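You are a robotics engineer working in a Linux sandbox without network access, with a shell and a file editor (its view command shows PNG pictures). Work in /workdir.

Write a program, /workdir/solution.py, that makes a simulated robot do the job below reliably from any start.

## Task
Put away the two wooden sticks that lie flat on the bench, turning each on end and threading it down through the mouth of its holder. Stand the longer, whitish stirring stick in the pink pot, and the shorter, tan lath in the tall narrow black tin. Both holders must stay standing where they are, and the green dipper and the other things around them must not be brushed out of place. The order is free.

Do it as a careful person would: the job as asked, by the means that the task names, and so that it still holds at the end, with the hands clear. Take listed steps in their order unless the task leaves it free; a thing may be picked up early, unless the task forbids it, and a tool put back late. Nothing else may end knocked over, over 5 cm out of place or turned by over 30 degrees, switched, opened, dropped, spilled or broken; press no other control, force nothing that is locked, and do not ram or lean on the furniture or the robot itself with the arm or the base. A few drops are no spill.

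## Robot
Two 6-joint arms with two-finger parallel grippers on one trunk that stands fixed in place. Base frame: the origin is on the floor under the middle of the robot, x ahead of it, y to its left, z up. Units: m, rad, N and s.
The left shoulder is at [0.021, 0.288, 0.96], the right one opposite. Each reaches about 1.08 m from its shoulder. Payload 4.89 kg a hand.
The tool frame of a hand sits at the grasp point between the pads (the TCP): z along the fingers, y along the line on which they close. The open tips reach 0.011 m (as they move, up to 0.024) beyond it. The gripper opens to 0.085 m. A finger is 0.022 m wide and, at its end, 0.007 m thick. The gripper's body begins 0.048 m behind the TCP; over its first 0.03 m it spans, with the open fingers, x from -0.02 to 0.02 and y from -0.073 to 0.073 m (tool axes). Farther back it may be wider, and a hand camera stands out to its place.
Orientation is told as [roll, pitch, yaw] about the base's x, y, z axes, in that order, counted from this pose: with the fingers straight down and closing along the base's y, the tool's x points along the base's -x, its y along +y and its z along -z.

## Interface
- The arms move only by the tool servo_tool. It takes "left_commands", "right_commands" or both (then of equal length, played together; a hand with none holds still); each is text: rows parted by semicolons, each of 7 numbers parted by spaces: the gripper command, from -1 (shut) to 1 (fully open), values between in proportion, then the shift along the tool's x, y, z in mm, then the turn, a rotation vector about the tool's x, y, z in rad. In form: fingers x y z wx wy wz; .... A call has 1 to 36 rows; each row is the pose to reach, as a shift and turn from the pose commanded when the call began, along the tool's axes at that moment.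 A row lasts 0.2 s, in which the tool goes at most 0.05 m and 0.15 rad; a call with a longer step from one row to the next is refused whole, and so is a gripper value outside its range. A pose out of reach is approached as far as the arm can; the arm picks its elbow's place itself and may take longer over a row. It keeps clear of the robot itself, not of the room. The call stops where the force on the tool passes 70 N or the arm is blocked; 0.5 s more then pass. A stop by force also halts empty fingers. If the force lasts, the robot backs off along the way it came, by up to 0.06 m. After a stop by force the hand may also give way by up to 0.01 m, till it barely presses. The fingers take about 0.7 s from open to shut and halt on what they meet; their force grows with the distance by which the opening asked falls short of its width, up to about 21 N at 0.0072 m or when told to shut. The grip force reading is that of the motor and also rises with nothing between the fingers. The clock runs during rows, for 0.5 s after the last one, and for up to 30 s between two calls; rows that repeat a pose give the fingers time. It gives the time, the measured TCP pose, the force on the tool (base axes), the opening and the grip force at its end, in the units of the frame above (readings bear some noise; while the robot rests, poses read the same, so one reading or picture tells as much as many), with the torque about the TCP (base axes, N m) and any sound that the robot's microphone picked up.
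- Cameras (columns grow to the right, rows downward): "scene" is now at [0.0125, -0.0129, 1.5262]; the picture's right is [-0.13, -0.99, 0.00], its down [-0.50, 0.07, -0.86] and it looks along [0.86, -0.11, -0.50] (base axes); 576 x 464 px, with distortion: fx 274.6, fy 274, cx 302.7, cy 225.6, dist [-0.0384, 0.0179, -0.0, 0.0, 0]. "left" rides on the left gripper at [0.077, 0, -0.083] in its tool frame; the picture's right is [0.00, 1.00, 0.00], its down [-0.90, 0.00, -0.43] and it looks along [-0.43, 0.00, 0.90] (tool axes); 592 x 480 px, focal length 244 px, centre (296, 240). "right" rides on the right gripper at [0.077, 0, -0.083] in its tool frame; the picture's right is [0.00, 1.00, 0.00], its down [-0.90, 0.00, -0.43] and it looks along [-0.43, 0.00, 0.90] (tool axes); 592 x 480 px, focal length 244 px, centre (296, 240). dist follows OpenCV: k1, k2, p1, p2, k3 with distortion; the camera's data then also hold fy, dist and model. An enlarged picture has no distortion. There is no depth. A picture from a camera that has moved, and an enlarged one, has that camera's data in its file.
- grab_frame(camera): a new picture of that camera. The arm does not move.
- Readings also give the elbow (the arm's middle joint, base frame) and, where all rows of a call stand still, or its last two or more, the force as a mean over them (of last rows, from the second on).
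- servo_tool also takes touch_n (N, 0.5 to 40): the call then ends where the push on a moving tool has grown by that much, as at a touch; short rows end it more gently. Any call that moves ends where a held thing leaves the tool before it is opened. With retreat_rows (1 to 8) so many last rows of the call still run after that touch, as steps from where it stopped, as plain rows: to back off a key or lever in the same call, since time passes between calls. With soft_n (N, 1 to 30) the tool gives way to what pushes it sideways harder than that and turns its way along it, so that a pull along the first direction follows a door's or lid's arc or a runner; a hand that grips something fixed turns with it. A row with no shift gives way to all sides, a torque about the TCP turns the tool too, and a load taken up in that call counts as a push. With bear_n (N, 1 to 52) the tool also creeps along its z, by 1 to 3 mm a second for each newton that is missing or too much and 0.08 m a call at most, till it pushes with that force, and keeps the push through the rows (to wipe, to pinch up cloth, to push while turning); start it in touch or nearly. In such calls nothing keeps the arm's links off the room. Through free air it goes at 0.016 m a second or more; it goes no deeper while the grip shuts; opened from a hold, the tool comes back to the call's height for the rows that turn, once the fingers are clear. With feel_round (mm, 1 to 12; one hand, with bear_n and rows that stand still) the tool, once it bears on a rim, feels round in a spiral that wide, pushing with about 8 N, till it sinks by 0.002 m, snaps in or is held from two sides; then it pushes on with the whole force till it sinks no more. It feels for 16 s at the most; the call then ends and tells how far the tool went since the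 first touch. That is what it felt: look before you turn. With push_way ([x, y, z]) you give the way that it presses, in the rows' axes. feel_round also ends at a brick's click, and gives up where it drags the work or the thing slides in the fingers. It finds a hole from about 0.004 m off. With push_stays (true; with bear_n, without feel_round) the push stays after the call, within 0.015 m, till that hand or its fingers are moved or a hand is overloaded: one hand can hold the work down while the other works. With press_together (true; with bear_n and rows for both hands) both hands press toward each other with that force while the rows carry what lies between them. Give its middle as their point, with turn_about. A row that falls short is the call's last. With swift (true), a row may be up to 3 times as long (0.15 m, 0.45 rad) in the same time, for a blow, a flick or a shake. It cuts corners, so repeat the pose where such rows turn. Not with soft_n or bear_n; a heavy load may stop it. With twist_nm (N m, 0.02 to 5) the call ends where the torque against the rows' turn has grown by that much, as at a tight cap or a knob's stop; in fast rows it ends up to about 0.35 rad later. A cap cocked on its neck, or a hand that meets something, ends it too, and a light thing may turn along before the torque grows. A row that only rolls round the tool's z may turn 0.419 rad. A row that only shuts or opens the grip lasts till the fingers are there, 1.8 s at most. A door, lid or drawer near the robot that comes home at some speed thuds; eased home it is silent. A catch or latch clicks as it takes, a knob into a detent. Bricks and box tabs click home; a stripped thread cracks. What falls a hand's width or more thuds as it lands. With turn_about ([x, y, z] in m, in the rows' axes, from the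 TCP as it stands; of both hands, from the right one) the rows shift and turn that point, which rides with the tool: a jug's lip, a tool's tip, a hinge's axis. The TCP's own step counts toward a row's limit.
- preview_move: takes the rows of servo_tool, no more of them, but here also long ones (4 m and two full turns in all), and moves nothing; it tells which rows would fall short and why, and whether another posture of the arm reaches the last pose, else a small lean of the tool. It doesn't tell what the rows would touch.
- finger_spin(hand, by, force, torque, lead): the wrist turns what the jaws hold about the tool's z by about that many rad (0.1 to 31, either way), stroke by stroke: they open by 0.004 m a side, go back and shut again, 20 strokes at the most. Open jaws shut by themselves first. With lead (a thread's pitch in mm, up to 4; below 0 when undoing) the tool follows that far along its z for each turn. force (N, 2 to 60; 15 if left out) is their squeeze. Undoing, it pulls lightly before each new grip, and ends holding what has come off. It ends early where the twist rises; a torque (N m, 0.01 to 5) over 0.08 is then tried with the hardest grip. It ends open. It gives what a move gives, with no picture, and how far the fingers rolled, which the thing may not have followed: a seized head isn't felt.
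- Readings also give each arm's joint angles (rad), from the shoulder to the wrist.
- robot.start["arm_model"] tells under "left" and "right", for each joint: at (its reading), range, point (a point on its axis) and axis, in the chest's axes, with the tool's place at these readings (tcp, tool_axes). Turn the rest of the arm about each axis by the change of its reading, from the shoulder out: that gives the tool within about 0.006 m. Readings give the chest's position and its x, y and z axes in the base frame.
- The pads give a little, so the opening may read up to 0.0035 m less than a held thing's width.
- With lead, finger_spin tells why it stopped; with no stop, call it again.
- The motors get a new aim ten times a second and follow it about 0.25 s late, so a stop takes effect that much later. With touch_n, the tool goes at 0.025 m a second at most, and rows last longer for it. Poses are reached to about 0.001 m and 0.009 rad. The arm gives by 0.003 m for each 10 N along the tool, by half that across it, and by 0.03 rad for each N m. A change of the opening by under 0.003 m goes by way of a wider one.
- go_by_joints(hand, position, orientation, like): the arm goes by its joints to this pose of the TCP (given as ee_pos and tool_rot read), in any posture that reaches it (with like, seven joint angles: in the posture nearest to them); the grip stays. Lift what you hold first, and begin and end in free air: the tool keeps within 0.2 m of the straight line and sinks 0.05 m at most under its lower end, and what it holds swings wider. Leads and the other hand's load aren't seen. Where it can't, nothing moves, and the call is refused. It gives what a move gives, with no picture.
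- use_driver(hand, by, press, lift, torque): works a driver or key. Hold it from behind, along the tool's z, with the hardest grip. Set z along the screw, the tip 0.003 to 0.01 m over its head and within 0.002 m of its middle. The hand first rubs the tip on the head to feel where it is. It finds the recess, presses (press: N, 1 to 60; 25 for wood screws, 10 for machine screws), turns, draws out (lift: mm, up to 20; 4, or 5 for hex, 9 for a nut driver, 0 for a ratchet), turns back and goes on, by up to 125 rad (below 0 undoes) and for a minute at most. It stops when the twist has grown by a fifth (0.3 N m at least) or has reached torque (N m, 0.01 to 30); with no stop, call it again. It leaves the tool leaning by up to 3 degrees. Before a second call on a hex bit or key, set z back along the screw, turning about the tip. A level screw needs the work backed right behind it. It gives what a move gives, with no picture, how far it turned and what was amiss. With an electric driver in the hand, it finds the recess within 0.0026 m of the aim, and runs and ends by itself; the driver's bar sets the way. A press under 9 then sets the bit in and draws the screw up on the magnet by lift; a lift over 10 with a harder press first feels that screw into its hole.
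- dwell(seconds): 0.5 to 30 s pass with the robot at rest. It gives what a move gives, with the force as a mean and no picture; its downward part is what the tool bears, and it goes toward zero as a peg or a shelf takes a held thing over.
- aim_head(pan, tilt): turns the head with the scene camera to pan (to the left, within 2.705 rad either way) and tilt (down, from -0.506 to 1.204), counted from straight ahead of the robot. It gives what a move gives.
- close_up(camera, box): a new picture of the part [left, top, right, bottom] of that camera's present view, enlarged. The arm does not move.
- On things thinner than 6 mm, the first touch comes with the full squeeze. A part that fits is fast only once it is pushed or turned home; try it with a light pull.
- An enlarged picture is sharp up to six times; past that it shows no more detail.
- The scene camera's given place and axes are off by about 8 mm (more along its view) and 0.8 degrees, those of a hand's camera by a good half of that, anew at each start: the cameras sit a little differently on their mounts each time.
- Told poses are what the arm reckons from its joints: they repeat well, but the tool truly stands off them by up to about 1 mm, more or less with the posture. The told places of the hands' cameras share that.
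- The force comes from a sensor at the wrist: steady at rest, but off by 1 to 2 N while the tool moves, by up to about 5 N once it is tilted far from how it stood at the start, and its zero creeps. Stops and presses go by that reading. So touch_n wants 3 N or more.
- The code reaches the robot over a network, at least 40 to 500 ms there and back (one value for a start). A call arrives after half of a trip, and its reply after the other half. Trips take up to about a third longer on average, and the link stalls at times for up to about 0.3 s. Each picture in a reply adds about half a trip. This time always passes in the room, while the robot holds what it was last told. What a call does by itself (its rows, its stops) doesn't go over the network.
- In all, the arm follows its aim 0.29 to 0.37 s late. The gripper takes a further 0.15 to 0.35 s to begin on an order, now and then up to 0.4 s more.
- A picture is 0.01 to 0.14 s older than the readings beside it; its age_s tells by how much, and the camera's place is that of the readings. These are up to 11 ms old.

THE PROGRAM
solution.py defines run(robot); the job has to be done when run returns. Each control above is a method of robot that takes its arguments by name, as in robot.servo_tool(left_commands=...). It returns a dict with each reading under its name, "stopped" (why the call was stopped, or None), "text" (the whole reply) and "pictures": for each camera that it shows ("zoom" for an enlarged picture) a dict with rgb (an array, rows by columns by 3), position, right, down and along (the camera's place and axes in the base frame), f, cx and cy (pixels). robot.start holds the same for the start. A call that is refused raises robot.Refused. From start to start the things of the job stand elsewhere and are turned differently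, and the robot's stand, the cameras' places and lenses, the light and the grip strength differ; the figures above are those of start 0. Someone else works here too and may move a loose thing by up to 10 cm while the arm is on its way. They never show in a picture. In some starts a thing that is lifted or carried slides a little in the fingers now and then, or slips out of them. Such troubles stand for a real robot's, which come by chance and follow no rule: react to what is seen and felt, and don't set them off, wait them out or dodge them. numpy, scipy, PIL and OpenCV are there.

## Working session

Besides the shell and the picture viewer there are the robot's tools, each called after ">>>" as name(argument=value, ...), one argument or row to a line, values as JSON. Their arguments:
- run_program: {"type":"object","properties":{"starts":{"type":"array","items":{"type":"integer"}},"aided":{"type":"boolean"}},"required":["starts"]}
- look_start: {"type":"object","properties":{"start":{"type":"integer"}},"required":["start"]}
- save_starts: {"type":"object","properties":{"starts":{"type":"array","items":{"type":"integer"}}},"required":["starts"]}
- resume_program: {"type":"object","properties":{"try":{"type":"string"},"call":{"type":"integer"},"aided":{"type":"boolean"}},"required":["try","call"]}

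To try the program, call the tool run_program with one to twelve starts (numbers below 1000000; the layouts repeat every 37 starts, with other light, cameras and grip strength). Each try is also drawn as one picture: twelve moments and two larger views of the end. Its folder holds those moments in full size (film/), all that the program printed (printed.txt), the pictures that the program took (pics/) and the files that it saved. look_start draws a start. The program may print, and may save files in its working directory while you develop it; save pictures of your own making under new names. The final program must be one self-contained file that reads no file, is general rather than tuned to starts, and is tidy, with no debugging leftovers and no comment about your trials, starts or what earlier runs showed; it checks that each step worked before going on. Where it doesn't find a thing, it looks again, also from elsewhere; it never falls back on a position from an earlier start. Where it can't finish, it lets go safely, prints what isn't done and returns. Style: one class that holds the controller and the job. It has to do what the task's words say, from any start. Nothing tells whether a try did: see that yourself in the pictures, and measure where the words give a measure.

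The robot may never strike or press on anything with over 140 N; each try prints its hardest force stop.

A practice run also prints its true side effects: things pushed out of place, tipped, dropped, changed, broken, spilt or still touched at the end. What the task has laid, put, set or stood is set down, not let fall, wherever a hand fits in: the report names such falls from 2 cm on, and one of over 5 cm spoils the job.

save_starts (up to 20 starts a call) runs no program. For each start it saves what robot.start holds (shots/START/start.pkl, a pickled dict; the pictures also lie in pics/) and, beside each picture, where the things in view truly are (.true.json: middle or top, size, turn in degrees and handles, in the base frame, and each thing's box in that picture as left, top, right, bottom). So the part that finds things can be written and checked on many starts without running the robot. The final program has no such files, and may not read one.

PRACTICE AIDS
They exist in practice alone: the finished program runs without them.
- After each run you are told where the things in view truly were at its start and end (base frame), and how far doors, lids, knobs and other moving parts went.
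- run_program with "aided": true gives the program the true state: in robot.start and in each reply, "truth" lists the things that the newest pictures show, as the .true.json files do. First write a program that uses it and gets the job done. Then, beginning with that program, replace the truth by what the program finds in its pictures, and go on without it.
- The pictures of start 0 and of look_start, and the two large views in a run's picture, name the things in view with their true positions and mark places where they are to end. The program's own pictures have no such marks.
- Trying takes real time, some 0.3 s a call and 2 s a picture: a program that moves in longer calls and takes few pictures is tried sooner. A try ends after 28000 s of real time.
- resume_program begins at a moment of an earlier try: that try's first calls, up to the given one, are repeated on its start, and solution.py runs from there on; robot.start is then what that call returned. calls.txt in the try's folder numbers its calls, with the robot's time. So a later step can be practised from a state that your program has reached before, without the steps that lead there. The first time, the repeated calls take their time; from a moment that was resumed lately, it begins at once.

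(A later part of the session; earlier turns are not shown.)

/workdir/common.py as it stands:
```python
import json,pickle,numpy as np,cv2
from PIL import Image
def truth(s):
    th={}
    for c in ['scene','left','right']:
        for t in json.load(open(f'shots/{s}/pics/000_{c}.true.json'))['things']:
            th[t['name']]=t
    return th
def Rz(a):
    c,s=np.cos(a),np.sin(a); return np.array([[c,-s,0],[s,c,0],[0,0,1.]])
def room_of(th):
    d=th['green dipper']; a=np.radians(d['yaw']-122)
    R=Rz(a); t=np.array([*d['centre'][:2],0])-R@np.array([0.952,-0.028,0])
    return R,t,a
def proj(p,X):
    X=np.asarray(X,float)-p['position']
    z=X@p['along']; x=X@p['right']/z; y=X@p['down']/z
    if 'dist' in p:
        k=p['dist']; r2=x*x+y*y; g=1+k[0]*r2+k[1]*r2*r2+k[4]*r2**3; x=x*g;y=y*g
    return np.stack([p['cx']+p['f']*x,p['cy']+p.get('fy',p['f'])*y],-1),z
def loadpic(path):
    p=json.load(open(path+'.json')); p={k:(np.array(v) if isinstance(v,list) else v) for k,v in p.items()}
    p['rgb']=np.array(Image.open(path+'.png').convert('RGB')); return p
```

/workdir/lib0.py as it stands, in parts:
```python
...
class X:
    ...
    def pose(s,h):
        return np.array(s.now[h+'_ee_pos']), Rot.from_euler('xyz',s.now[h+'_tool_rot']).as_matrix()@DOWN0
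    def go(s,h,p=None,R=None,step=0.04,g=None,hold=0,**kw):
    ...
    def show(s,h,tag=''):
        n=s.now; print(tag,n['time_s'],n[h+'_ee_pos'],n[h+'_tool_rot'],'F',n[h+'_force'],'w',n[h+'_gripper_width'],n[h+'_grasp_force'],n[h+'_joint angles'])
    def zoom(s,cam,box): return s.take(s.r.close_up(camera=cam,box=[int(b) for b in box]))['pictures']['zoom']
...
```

>>> run_program(
  starts=[51,88],
  aided=true,
)

```text
start 51: the program ran to its end; ended at 42 s after 41 calls; force stops 0; side effects: none; picture: runs/006_start51/film.png
truly, at the start (base frame, m): stirring stick middle [0.763, -0.204, 0.858], turned 105.0 degrees; wooden lath middle [0.766, -0.554, 0.858], turned 177.0 degrees; dark tin top [0.774, -0.026, 0.854], turned -166.0 degrees; green dipper middle [0.952, -0.078, 1.014], turned 122.0 degrees; pink pot middle [0.75, 0.107, 0.925], turned 49.0 degrees; tall tin middle [0.774, -0.026, 0.935], turned -166.0 degrees; grey rag middle [0.949, -0.263, 1.017], turned -120.0 degrees; ladle middle [0.731, 0.382, 0.973], turned 99.0 degrees
truly, at the end (base frame, m): stirring stick middle [0.763, -0.204, 0.858], turned 105.0 degrees; wooden lath middle [0.762, -0.456, 0.858], turned -175.0 degrees; dark tin top [0.774, -0.026, 0.854], turned -166.0 degrees; green dipper middle [0.952, -0.078, 1.014], turned 122.0 degrees; grey rag middle [0.949, -0.263, 1.017], turned -120.0 degrees; round wooden lid middle [1.0, -0.17, 0.986], turned -90.0 degrees; tall tin middle [0.774, -0.026, 0.935], turned -166.0 degrees
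]
pre 7.2 [0.7669, -0.5514, 0.9291] [-0.517, 0.004, -0.056] F [-0.2, -0.6, 1.4] w 0.0 16.5 [-0.206, 0.63, 0.0, 1.396, 2.107, 2.08, -0.173]
   lath [0.766, -0.554, 0.858] 177.0 0 [0.2, 0.02, 0.016] [0.85, 0.866]
STOP stopped in row 13 (right hand): the force on the tool changed by as much as was asked; the commanded pose now lies on the row's line, as far along as the tool got
touch 10.6 [0.7668, -0.5514, 0.8886] [-0.529, -0.005, -0.054] F [0.1, 0.2, 2.2] w 0.0 17.4 [-0.202, 0.674, 0.0, 1.443, 2.208, 2.093, -0.171]
low [ 0.76647008 -0.55769521  0.86568142]
   lath [0.766, -0.554, 0.858] 177.0 0 [0.2, 0.02, 0.016] [0.85, 0.866]
drag 12.6 [0.7674, -0.5322, 0.8886] [-0.522, 0.0, -0.045] F [1.3, -1.9, 3.1] w 0.0 17.4 [-0.178, 0.672, 0.0, 1.44, 2.187, 2.087, -0.15]
   lath [0.766, -0.538, 0.858] -179.0 0 [0.2, 0.02, 0.016] [0.85, 0.866]
down 19.9 [0.6833, -0.5324, 0.8799] [-0.265, 0.002, 0.017] F [0.1, -0.5, 0.6] w 0.0399 0.2 [-0.295, 0.476, 0.0, 1.73, 2.288, 1.822, -0.323]
shut 21.4 [0.6833, -0.5323, 0.8807] [-0.263, 0.0, 0.017] F [0.5, 0.1, 2.9] w 0.0217 27.6 [-0.295, 0.475, 0.0, 1.73, 2.288, 1.822, -0.323]
   lath [0.766, -0.537, 0.858] -179.0 2 [0.2, 0.02, 0.016] [0.85, 0.867]
lift 22.6 [0.6828, -0.5344, 0.9085] [-0.263, 0.004, 0.017] F [0.6, -0.7, -1.1] w 0.0209 28.2 [-0.298, 0.436, 0.0, 1.703, 2.22, 1.822, -0.326]
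   lath [0.765, -0.539, 0.886] -179.0 6 [0.2, 0.02, 0.016] [0.877, 0.895]
lift 24.1 [0.6818, -0.4929, 0.9103] [-0.26, -0.007, 0.017] F [0.7, -0.7, -0.4] w 0.0209 27.7 [-0.236, 0.422, 0.0, 1.717, 2.213, 1.82, -0.262]
   lath [0.765, -0.497, 0.888] -179.0 6 [0.2, 0.02, 0.016] [0.878, 0.898]
STOP stopped in row 6 (right hand): the force on the tool changed by as much as was asked; the commanded pose now lies on the row's line, as far along as the tool got
   lath [0.766, -0.538, 0.858] -179.0 0 [0.2, 0.02, 0.016] [0.85, 0.866]
pre 33.1 [0.766, -0.5538, 0.9177] [-0.52, 0.004, 0.014] F [0.1, -0.7, 1.1] w 0.0 19.1 [-0.211, 0.628, 0.0, 1.445, 2.194, 2.079, -0.257]
down 35.6 [0.7661, -0.5544, 0.8782] [-0.533, -0.004, 0.014] F [0.7, -1.9, 2.4] w 0.0 19.2 [-0.208, 0.677, 0.0, 1.484, 2.292, 2.089, -0.257]
   lath [0.766, -0.537, 0.858] -179.0 0 [0.2, 0.02, 0.016] [0.85, 0.866]
drag 40.0 [0.7644, -0.4739, 0.8782] [-0.522, 0.002, 0.023] F [0.3, -1.8, 1.8] w 0.0 19.7 [-0.096, 0.668, 0.0, 1.475, 2.208, 2.089, -0.138]
   lath [0.762, -0.456, 0.858] -175.0 0 [0.2, 0.02, 0.016] [0.85, 0.866]
   lath [0.762, -0.456, 0.858] -175.0 0 [0.2, 0.02, 0.016] [0.85, 0.866]

start 88: the program ran to its end; ended at 44 s after 41 calls; force stops 0; side effects: none; picture: runs/006_start88/film.png
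truly, at the start (base frame, m): stirring stick middle [0.763, -0.204, 0.858], turned 105.0 degrees; pink pot top [0.75, 0.107, 0.854], turned 49.0 degrees; wooden lath middle [0.766, -0.554, 0.858], turned 177.0 degrees; dark tin top [0.774, -0.026, 0.854], turned -166.0 degrees; green dipper middle [0.952, -0.078, 1.014], turned 122.0 degrees; pink pot middle [0.75, 0.107, 0.925], turned 49.0 degrees; tall tin middle [0.774, -0.026, 0.935], turned -166.0 degrees; ladle middle [0.731, 0.382, 0.973], turned 99.0 degrees
truly, at the end (base frame, m): stirring stick middle [0.763, -0.204, 0.858], turned 105.0 degrees; wooden lath middle [0.862, -0.481, 0.858], turned 179.0 degrees; dark tin top [0.774, -0.026, 0.854], turned -166.0 degrees; green dipper middle [0.952, -0.078, 1.014], turned 122.0 degrees; grey rag middle [0.949, -0.263, 1.017], turned -120.0 degrees; round wooden lid middle [1.0, -0.17, 0.986], turned -90.0 degrees
2, 0.016] [0.85, 0.866]
STOP stopped in row 12 (right hand): the force on the tool changed by as much as was asked; the commanded pose now lies on the row's line, as far along as the tool got
touch 11.9 [0.7658, -0.5515, 0.8889] [-0.518, 0.002, -0.052] F [1.3, -0.3, 1.5] w 0.0 31.4 [-0.206, 0.672, 0.0, 1.442, 2.199, 2.082, -0.176]
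low [ 0.76547008 -0.55779521  0.86598142]
   lath [0.858, -0.566, 0.858] 177.0 0 [0.2, 0.02, 0.016] [0.85, 0.866]
drag 14.2 [0.7677, -0.5319, 0.8876] [-0.525, -0.003, -0.053] F [1.8, -0.6, 1.1] w 0.0 31.5 [-0.176, 0.674, 0.0, 1.44, 2.189, 2.093, -0.143]
   lath [0.858, -0.563, 0.858] 177.0 0 [0.2, 0.02, 0.016] [0.85, 0.866]
STOP stopped in row 6 (right hand): the arm was blocked (forearm on something outside); the commanded pose is now the measured one
down 20.3 [0.7775, -0.5372, 0.9071] [-0.272, -0.013, -0.044] F [0.9, -0.4, -0.2] w 0.04 0.0 [-0.26, 0.637, 0.0, 1.377, 2.087, 1.834, -0.223]
shut 21.9 [0.7775, -0.5367, 0.9072] [-0.272, -0.013, -0.044] F [0.4, -0.9, 0.1] w 0.0 31.2 [-0.26, 0.637, 0.0, 1.377, 2.087, 1.833, -0.223]
   lath [0.858, -0.563, 0.858] 177.0 0 [0.2, 0.02, 0.016] [0.85, 0.866]
lift 23.4 [0.7744, -0.5451, 0.9081] [-0.262, 0.005, -0.047] F [0.6, -0.2, 1.1] w 0.0 31.2 [-0.276, 0.641, 0.0, 1.365, 2.061, 1.826, -0.236]
   lath [0.858, -0.563, 0.858] 177.0 0 [0.2, 0.02, 0.016] [0.85, 0.866]
lift 24.9 [0.7788, -0.5215, 0.9113] [-0.265, -0.002, -0.057] F [0.2, -0.5, 0.1] w 0.0 31.6 [-0.239, 0.639, 0.0, 1.356, 2.046, 1.831, -0.188]
   lath [0.858, -0.563, 0.858] 177.0 0 [0.2, 0.02, 0.016] [0.85, 0.866]
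STOP stopped in row 5 (right hand): the arm was blocked (forearm on something outside); the commanded pose is now the measured one
STOP stopped in row 1 (right hand): the arm was blocked; the commanded pose is now the measured one
   lath [0.858, -0.563, 0.858] 177.0 0 [0.2, 0.02, 0.016] [0.85, 0.866]
pre 35.2 [0.8572, -0.5781, 0.9175] [-0.517, 0.004, -0.051] F [1.6, -0.1, 0.5] w 0.0 31.5 [-0.216, 0.855, 0.0, 1.026, 1.97, 2.08, -0.19]
down 37.6 [0.8573, -0.579, 0.878] [-0.527, 0.001, -0.049] F [1.7, -1.0, 1.8] w 0.0 31.4 [-0.215, 0.892, 0.0, 1.066, 2.053, 2.091, -0.19]
   lath [0.858, -0.562, 0.858] 177.0 0 [0.2, 0.02, 0.016] [0.85, 0.866]
drag 42.1 [0.8613, -0.4992, 0.8774] [-0.527, 0.002, -0.058] F [1.4, -1.7, 2.0] w 0.0 32.0 [-0.113, 0.901, 0.0, 1.037, 1.967, 2.098, -0.065]
   lath [0.862, -0.481, 0.858] 179.0 0 [0.2, 0.02, 0.016] [0.85, 0.866]
   lath [0.862, -0.481, 0.858] 179.0 0 [0.2, 0.02, 0.016] [0.85, 0.866]
```

```bash
cd /workdir; python3 - <<'E'
from common import *
seen={}
for s in range(40):
    th=truth(s); R,t,a=room_of(th)
    for n,v in th.items():
        if n not in seen and 'centre' in v:
            seen[n]=1; c=R.T@(np.array(v['centre'])-t); print(n,np.round(c,3),v['size'],v['yaw']-np.degrees(a),v['foot_top_z'])
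    for c in ['scene','left','right']:
        for v in json.load(open(f'shots/{s}/pics/000_{c}.true.json'))['things']:
            if 'top' in v and v['name']+'t' not in seen: seen[v['name']+'t']=1; print(v)
E
cat > fing.py <<'E'
from common import *
ims=[]
for s in range(40):
    d=pickle.load(open(f'shots/{s}/start.pkl','rb'))
    for c in ('left','right'): ims.append(d['pictures'][c]['rgb'])
m=np.median(np.array(ims),0).astype(np.uint8)
a=cv2.resize(m[260:420,130:250],None,fx=5,fy=5,interpolation=cv2.INTER_CUBIC)
b=cv2.resize(ims[3][260:420,130:250],None,fx=5,fy=5,interpolation=cv2.INTER_CUBIC)
Image.fromarray(np.hstack([a,b])).save('view/a.png')
E
python3 fing.py
```

```text
stirring stick [ 0.832 -0.256  0.858] [0.25, 0.026, 0.017] -86.0 [0.85, 0.867]
wooden lath [ 0.805 -0.474  0.858] [0.2, 0.02, 0.016] -167.0 [0.85, 0.866]
green dipper [ 0.952 -0.028  1.014] [0.191, 0.092, 0.066] 122.0 [0.935, 1.093]
tall tin [0.714 0.031 0.935] [0.052, 0.052, 0.17] -118.0 [0.85, 1.02]
pink pot [0.773 0.151 0.925] [0.11, 0.107, 0.151] -4.0 [0.85, 1.001]
ladle [0.731 0.431 0.973] [0.189, 0.122, 0.233] 99.0 [0.855, 1.091]
rusty corner iron [1.008 0.005 1.016] [0.05, 0.043, 0.037] -78.0 [0.998, 1.035]
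grey rag [ 0.949 -0.214  1.017] [0.123, 0.081, 0.038] -120.0 [0.998, 1.036]
grey bottle [1.024 0.247 1.008] [0.07, 0.07, 0.303] -176.0 [0.964, 1.051]
slurry basin [0.783 0.497 0.959] [0.421, 0.418, 0.218] -90.0 [0.85, 1.068]
{'name': 'dark tin', 'top': [0.714, 0.031, 0.854], 'size': [0.034, 0.034], 'yaw': -118.0}
{'name': 'pink pot', 'top': [0.83, 0.2, 0.854], 'size': [0.06, 0.06], 'yaw': -90.0}
round wooden lid [ 1.    -0.12   0.986] [0.339, 0.339, 0.024] -90.0 [0.974, 0.998]
```

```bash
mkdir -p /workdir/src; cd /workdir/src; cat > a_head.py <<'E'
"""Stand the stirring stick in the pink pot and the lath in the black tin.

The cameras find the bench, the sticks and the holders by matching edge models. Every move
is checked against a ball model of the arms and a map of the furniture, which is laid out
from the bench's front right corner. Lengths are in metres and angles in radians.
"""
import itertools
from types import SimpleNamespace

import cv2
import numpy as np
from scipy.spatial.transform import Rotation

UP = np.array([0.0, 0.0, 1.0])
HANDS = ("right", "left")

# The job. "grips" are the allowed distances from a stick's upper end to the fingers.
STICKS = {
    "lath": dict(length=0.200, width=0.020, height=0.016, holder="tin", grips=(0.017,)),
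    "stirring stick": dict(length=0.250, width=0.026, height=0.017, holder="pot",
                           grips=(0.07, 0.05, 0.03)),
}
HOLDERS = {
    "tin": dict(radius=0.026, height=0.170),
    "pot": dict(radius=0.055, height=0.151),
}
HOLDER_FLOOR = 0.004

# The furniture in the bench frame: x to the back, y to the left, z up from the floor.
BENCH_Z, BENCH_DEPTH, WALL_Y = 0.85, 0.53, -0.013
CHEST = (0.197, 0.50, 0.245, 0.79, 0.974)           # x from, x to, y from, y to, top
KEEP_OUT_BOXES = (CHEST,
                  (0.29, 0.39, 0.21, 0.25, 0.95),   # the chest's handle
                  (0.21, 0.60, 0.28, 1.00, 1.08),   # whatever stands on the chest
                  (0.22, 0.60, 0.79, 2.00, 1.25))   # the back of the bench beyond the chest
KEEP_OUT_DISCS = ((0.325, 0.457, 0.170, 0.974, 0.998),  # x, y, radius, from z, to z: the lid
                  (0.108, 1.074, 0.215, 0.850, 1.095))  # the basin

# The arm and the gripper.
UPPER_ARM, FOREARM, WRIST_SIDE, WRIST_AHEAD, TOOL_LENGTH = 0.425, 0.392, 0.134, 0.100, 0.242
FULL_OPENING, PAD_HALF_WIDTH, PAD_THICKNESS = 0.0852, 0.011, 0.0075
ROW_SHIFT, ROW_TURN, MAX_ROWS = 0.035, 0.11, 36

CLEARANCE = 0.004       # least gap between the ball model and anything around it
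HOVER = 0.03            # height of a stick's foot over the mouth before it is threaded


class Setback(Exception):
    """A step did not work as planned; the job looks again and starts that stick anew."""


class StickJob:
    """The controller and the job."""

    def __init__(self, robot):
        self.robot = robot
        self.state = robot.start
        self.rng = np.random.default_rng(0)
        model = robot.start["arm_model"]
        chest = np.array(robot.start["chest position"])
        self.shoulder = {hand: chest + model[hand]["point"][0] for hand in HANDS}
        limits = np.delete(np.array(model["right"]["range"]), 2, axis=0)
        self.q_min = np.maximum(limits[:, 0] + 0.06, [-3, -1.2, 0.3, -0.2, 0.35, -4])
        self.q_max = np.minimum(limits[:, 1] - 0.06, [3, 1.6, 2.7, 3.9, 2.8, 4])
        self.grip = dict.fromkeys(HANDS, 1.0)
        self.bench = None       # the corner's x and y, and the bench's turn
        self.holders = {}       # name -> x, y
        self.lying = {}         # name -> a stick on the bench
        self.standing = set()   # names of the sticks that are in their holders
        self.load = None        # the stick in a hand, in that hand's tool frame

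E
cat > b_geom.py <<'E'
    # ------------------------------------------------------------------ small helpers

    @staticmethod
    def unit(v):
        return v / np.linalg.norm(v, axis=-1, keepdims=True)

    @staticmethod
    def level(angle):
        """The horizontal unit vector with this heading."""
        return np.stack([np.cos(angle), np.sin(angle), np.zeros_like(angle)], axis=-1)

    @staticmethod
    def turn(vector):
        return Rotation.from_rotvec(vector).as_matrix()

    def axes(self, x, z):
        """The rotation with this z axis whose x axis is as near as can be to x."""
        z = self.unit(z)
        y = self.unit(np.cross(z, x))
        return np.stack([np.cross(y, z), y, np.broadcast_to(z, y.shape)], axis=-1)

    def from_bench(self, points):
        return np.asarray(points) @ self.turn(UP * self.bench[2]).T + [*self.bench[:2], 0]

    def to_bench(self, points):
        return (np.asarray(points) - [*self.bench[:2], 0]) @ self.turn(UP * self.bench[2])

    def maximise(self, score, start, spread, rounds=8, count=150):
        """Cross-entropy search: the best parameters near start, and their score."""
        mean = np.array(start, float)
        best, cov = mean, np.diag(np.square(spread) + 1e-16)
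        for _ in range(rounds):
            tries = self.rng.multivariate_normal(mean, cov, count, method="cholesky")
            tries[0] = best
            values = score(tries)
            order = np.argsort(-values)
            elite, best = tries[order[:count // 8]], tries[order[0]]
            cov = 0.25 * cov + 0.75 * (elite - mean).T @ (elite - mean) / len(elite)
            mean = elite.mean(axis=0)
        return best, values[order[0]]

    # ------------------------------------------------------------------ kinematics

    @staticmethod
    def mirror(hand):
        """The left arm is the mirror image of the right one."""
        return np.array([1.0, 1.0 if hand == "right" else -1.0, 1.0])

    def joints_for(self, hand, position, rotation):
        """Joint angles for tool poses, elbow up; NaN where a pose is out of range."""
        flip = self.mirror(hand)
        x, z = rotation[..., 0] * flip, rotation[..., 2] * flip
        wrist = (position - self.shoulder[hand]) * flip - TOOL_LENGTH * z
        with np.errstate(invalid="ignore"):
            pan = (np.arctan2(wrist[..., 1], wrist[..., 0])
                   - np.arcsin(WRIST_SIDE / np.hypot(wrist[..., 0], wrist[..., 1])))
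            out, side = self.level(pan), self.level(pan + np.pi / 2)
            ahead = self.unit(np.cross(z, side))
            wrist = wrist - WRIST_AHEAD * ahead
            a, b = (wrist * out).sum(-1), wrist[..., 2]
            elbow = np.arccos((a * a + b * b - UPPER_ARM ** 2 - FOREARM ** 2)
                              / (2 * UPPER_ARM * FOREARM))
            lift = np.arctan2(a, b) - np.arctan2(FOREARM * np.sin(elbow),
                                                 UPPER_ARM + FOREARM * np.cos(elbow))
            pitch = lift + elbow + np.arctan2(ahead[..., 2], (ahead * out).sum(-1))
            swing = np.arccos((z * side).sum(-1))
            roll = np.arctan2((x * np.cross(ahead, z)).sum(-1), -(x * ahead).sum(-1))
        q = np.stack([pan, lift, elbow, (pitch + 1.3) % (2 * np.pi) - 1.3, swing, roll], axis=-1)
        in_range = ((q >= self.q_min) & (q <= self.q_max)).all(-1, keepdims=True)
        return np.where(in_range, q, np.nan)

    def links(self, hand, q):
        """The arm's joints and the tool's pose for these joint angles."""
        pan, lift, elbow, pitch, swing, roll = np.moveaxis(q[..., None], -2, 0)
        out, side = self.level(pan[..., 0]), self.level(pan[..., 0] + np.pi / 2)
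        bend = lift + elbow
        at_elbow = UPPER_ARM * (out * np.sin(lift) + UP * np.cos(lift))
        at_wrist = at_elbow + FOREARM * (out * np.sin(bend) + UP * np.cos(bend))
        ahead = out * np.cos(bend - pitch) - UP * np.sin(bend - pitch)
        z = side * np.cos(swing) - np.cross(ahead, side) * np.sin(swing)
        x = np.cross(ahead, z) * np.sin(roll) - ahead * np.cos(roll)
        tcp = at_wrist + WRIST_SIDE * side + WRIST_AHEAD * ahead + TOOL_LENGTH * z
        flip, base = self.mirror(hand), self.shoulder[hand]
        return SimpleNamespace(elbow=base + at_elbow * flip, wrist=base + at_wrist * flip,
                               side=side * flip, ahead=ahead * flip, position=base + tcp * flip,
                               rotation=self.axes(x * flip, z * flip))

    def joints(self, hand):
        return np.delete(np.array(self.state[hand + "_joint angles"]), 2)

    def pose(self, hand):
        rotation = Rotation.from_euler("xyz", self.state[hand + "_tool_rot"]).as_matrix()
        return np.array(self.state[hand + "_ee_pos"]), rotation * [-1, 1, -1]

    def opening(self, hand):
        return self.state[hand + "_gripper_width"]

    # ------------------------------------------------------------------ clearance

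    @staticmethod
    def finger_angle(opening):
        return np.arccos((opening / 2 - 0.0057) / 0.0575)

    def tip(self, opening):
        """How far the finger tips reach beyond the TCP."""
        return 0.0575 * np.sin(self.finger_angle(opening)) - 0.0336

    def hand_balls(self, opening):
        """Balls (x, y, z, radius) in the tool frame: those of the fingers, and the others."""
        tip, pad = self.tip(opening), opening / 2 + PAD_THICKNESS / 2
        lever = self.finger_angle(opening) - 1.0
        pivot = np.array([opening / 2 + 0.0255, tip - 0.0505])
        knuckle = np.array([0.0306 + 0.0318 * np.cos(lever), -0.0876 + 0.0318 * np.sin(lever)])
        fingers, body = [], []
        for side in (-1, 1):
            fingers += [(x, side * pad, tip - back, 0.004)
                        for x in (-0.007, 0.007) for back in (0.004, 0.018, 0.033)]
            fingers.append((0, side * (pad + 0.002), tip - 0.014, 0.007))
            for x in (-0.01, 0.01):
                body.append((x, side * (pad + 0.004), tip - 0.044, 0.01))
                body += [(0.7 * x, side * y, z, 0.008) for y, z in np.linspace(pivot, knuckle, 3)]
            body.append((0, side * 0.018, -0.086, 0.028))
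        body += [(0, 0, -0.115, 0.04), (-0.038, 0, -0.09, 0.019), (-0.038, 0, -0.115, 0.019),
                 (0.05, 0, -0.11, 0.014), (0.081, 0, -0.096, 0.021)]
        return np.array(fingers), np.array(body)

    def arm_balls(self, hand, links):
        """Centres and radii of the balls that wrap the arm from shoulder to flange."""
        side, base, z = links.side, self.shoulder[hand], links.rotation[..., 2]
        middle = links.position - TOOL_LENGTH * z
        balls = [(base + (links.elbow - base) * f + 0.138 * side, 0.07)
                 for f in np.linspace(0, 1, 6)]
        balls += [(links.elbow + s * side, 0.065) for s in (0.025, 0.08)]
        balls += [(links.elbow + (links.wrist - links.elbow) * f + 0.007 * side, 0.047)
                  for f in np.arange(1, 8) / 8]
        balls += [(links.wrist + s * side, 0.046) for s in (-0.013, 0.035, 0.085, 0.134)]
        balls += [(middle - 0.05 * links.ahead, 0.046)]
        balls += [(middle + s * z, 0.046) for s in (-0.02, 0.03, 0.08)]
        return np.stack([c for c, _ in balls], axis=-2), np.array([r for _, r in balls])

    def balls(self, hand, q, opening, load=None):
        """All balls of an arm: centres, radii and which belong to the fingers or the load."""
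        links = self.links(hand, q)
        centres, radii = self.arm_balls(hand, links)
        working, body = self.hand_balls(opening)
        if load is not None:
            line = load.top + load.axis * np.linspace(0.008, load.length - 0.008, 12)[:, None]
            working = np.vstack([working, np.c_[line, np.full(12, 0.014)]])
        tool = np.vstack([body, working])
        placed = links.position[..., None, :] + tool[:, :3] @ np.swapaxes(links.rotation, -1, -2)
        radii = np.r_[radii, tool[:, 3]]
        is_working = np.arange(len(radii)) >= len(radii) - len(working)
        return np.concatenate([centres, placed], axis=-2), radii, is_working

    @staticmethod
    def outside(*excess):
        """The distance to a shape, from how far a point lies beyond it in each direction."""
        worst = np.maximum.reduce(excess)
        return np.where(worst > 0, np.sqrt(sum(np.maximum(e, 0) ** 2 for e in excess)), worst)

    def distances(self, points):
        """The distance from points to each thing in the room, by name."""
        x, y, z = np.moveaxis(self.to_bench(points), -1, 0).astype(np.float32)
        furniture = [y - WALL_Y, BENCH_DEPTH - x]
        furniture += [self.outside(np.maximum(x0 - x, x - x1), np.maximum(y0 - y, y - y1), z - top)
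                      for x0, x1, y0, y1, top in KEEP_OUT_BOXES]
        furniture += [self.outside(np.hypot(x - cx, y - cy) - r, np.maximum(z0 - z, z - z1))
                      for cx, cy, r, z0, z1 in KEEP_OUT_DISCS]
        found = {"bench": z - BENCH_Z, "furniture": np.minimum.reduce(furniture)}
        for name, place in self.holders.items():
            cx, cy, _ = self.to_bench([*place, 0])
            radius, height = HOLDERS[name]["radius"], HOLDERS[name]["height"]
            for stick in self.standing:
                if STICKS[stick]["holder"] == name:
                    radius, height = 1.25 * radius, HOLDER_FLOOR + STICKS[stick]["length"]
            found[name] = self.outside(np.hypot(x - cx, y - cy) - radius, z - BENCH_Z - height)
        for name, stick in self.lying.items():
            offset = points - stick.centre
            found[name] = self.outside(np.abs(offset @ stick.axis) - stick.length / 2,
                                       np.abs(offset @ np.cross(UP, stick.axis)) - stick.width / 2,
                                       offset[..., 2] - stick.height / 2)
        return found

    def clearance(self, hand, q, opening, load=None, touching=()):
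        """The least gap of the arm in each posture; -1 where the posture is NaN.

        The fingers and the load are allowed to meet the things named in touching.
        """
        gaps = np.full(q.shape[:-1], -1.0)
        valid = np.isfinite(q).all(-1)
        if valid.any():
            centres, radii, is_working = self.balls(hand, q[valid], opening, load)
            nearest = np.minimum.reduce([np.where(is_working, 1, d) if name in touching else d
                                         for name, d in self.distances(centres).items()])
            other = HANDS[hand == "right"]
            others, sizes, _ = self.balls(other, self.joints(other), self.opening(other))
            others, sizes = others[sizes > 0.02], sizes[sizes > 0.02]
            large = centres[:, radii > 0.012]
            squares = (large ** 2).sum(-1)[..., None] + (others ** 2).sum(-1) - 2 * large @ others.T
            apart = (np.sqrt(np.abs(squares)) - sizes).min(-1) - radii[radii > 0.012] - 0.05
            gaps[valid] = np.minimum((nearest - radii).min(-1), apart.min(-1))
        return gaps

    def line_clearance(self, hand, start, end, rotation, opening, load=None, touching=()):
        """The least gap along straight moves of the tool."""
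        steps = np.linspace(start, end, 5)
        q = self.joints_for(hand, steps, np.broadcast_to(rotation, steps.shape + (3,)))
        return self.clearance(hand, q, opening, load, touching).min(axis=0)

E
cat > ../t_kin.py <<'E'
import pickle,numpy as np,types
from common import *
src=open('src/a_head.py').read()+open('src/b_geom.py').read()
exec(src)
for s in (0,9,17):
    d=pickle.load(open(f'shots/{s}/start.pkl','rb'))
    j=StickJob(types.SimpleNamespace(start=d))
    for h in HANDS:
        p,R=j.pose(h); q=j.joints(h); L=j.links(h,q)
        print(np.round(L.position-p,4),np.abs(L.rotation-R).max().round(4),np.round(j.joints_for(h,p,R)-q,3))
        Q=j.rng.uniform(j.q_min,j.q_max,(2000,6)); Q[:,0]*=0.3; Q[:,1]=np.abs(Q[:,1]); L=j.links(h,Q); Q2=j.joints_for(h,L.position,L.rotation)
        print((np.abs(Q-Q2).max(1)<1e-6).mean())
E
cd ..; python3 t_kin.py
```

```text
[-0.0002 -0.0004 -0.001 ] 0.002 [ 0.001 -0.001 -0.001 -0.     0.     0.001]
0.9995
[-0.0001  0.0003  0.0003] 0.001 [ 0.     0.001 -0.001 -0.001 -0.     0.   ]
0.9995
[ 0.0001 -0.0001  0.0003] 0.001 [ 0.     0.001 -0.001 -0.001 -0.     0.   ]
0.9995
[-0.      0.0001 -0.0003] 0.0018 [ 0.002 -0.    -0.     0.001  0.001  0.002]
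0.9995
[ 0.0001 -0.      0.0004] 0.001 [-0.    -0.     0.001  0.001 -0.     0.001]
0.9995
[ 0.0002 -0.0001  0.0008] 0.002 [-0.     0.001  0.001 -0.    -0.001 -0.   ]
0.9995
```

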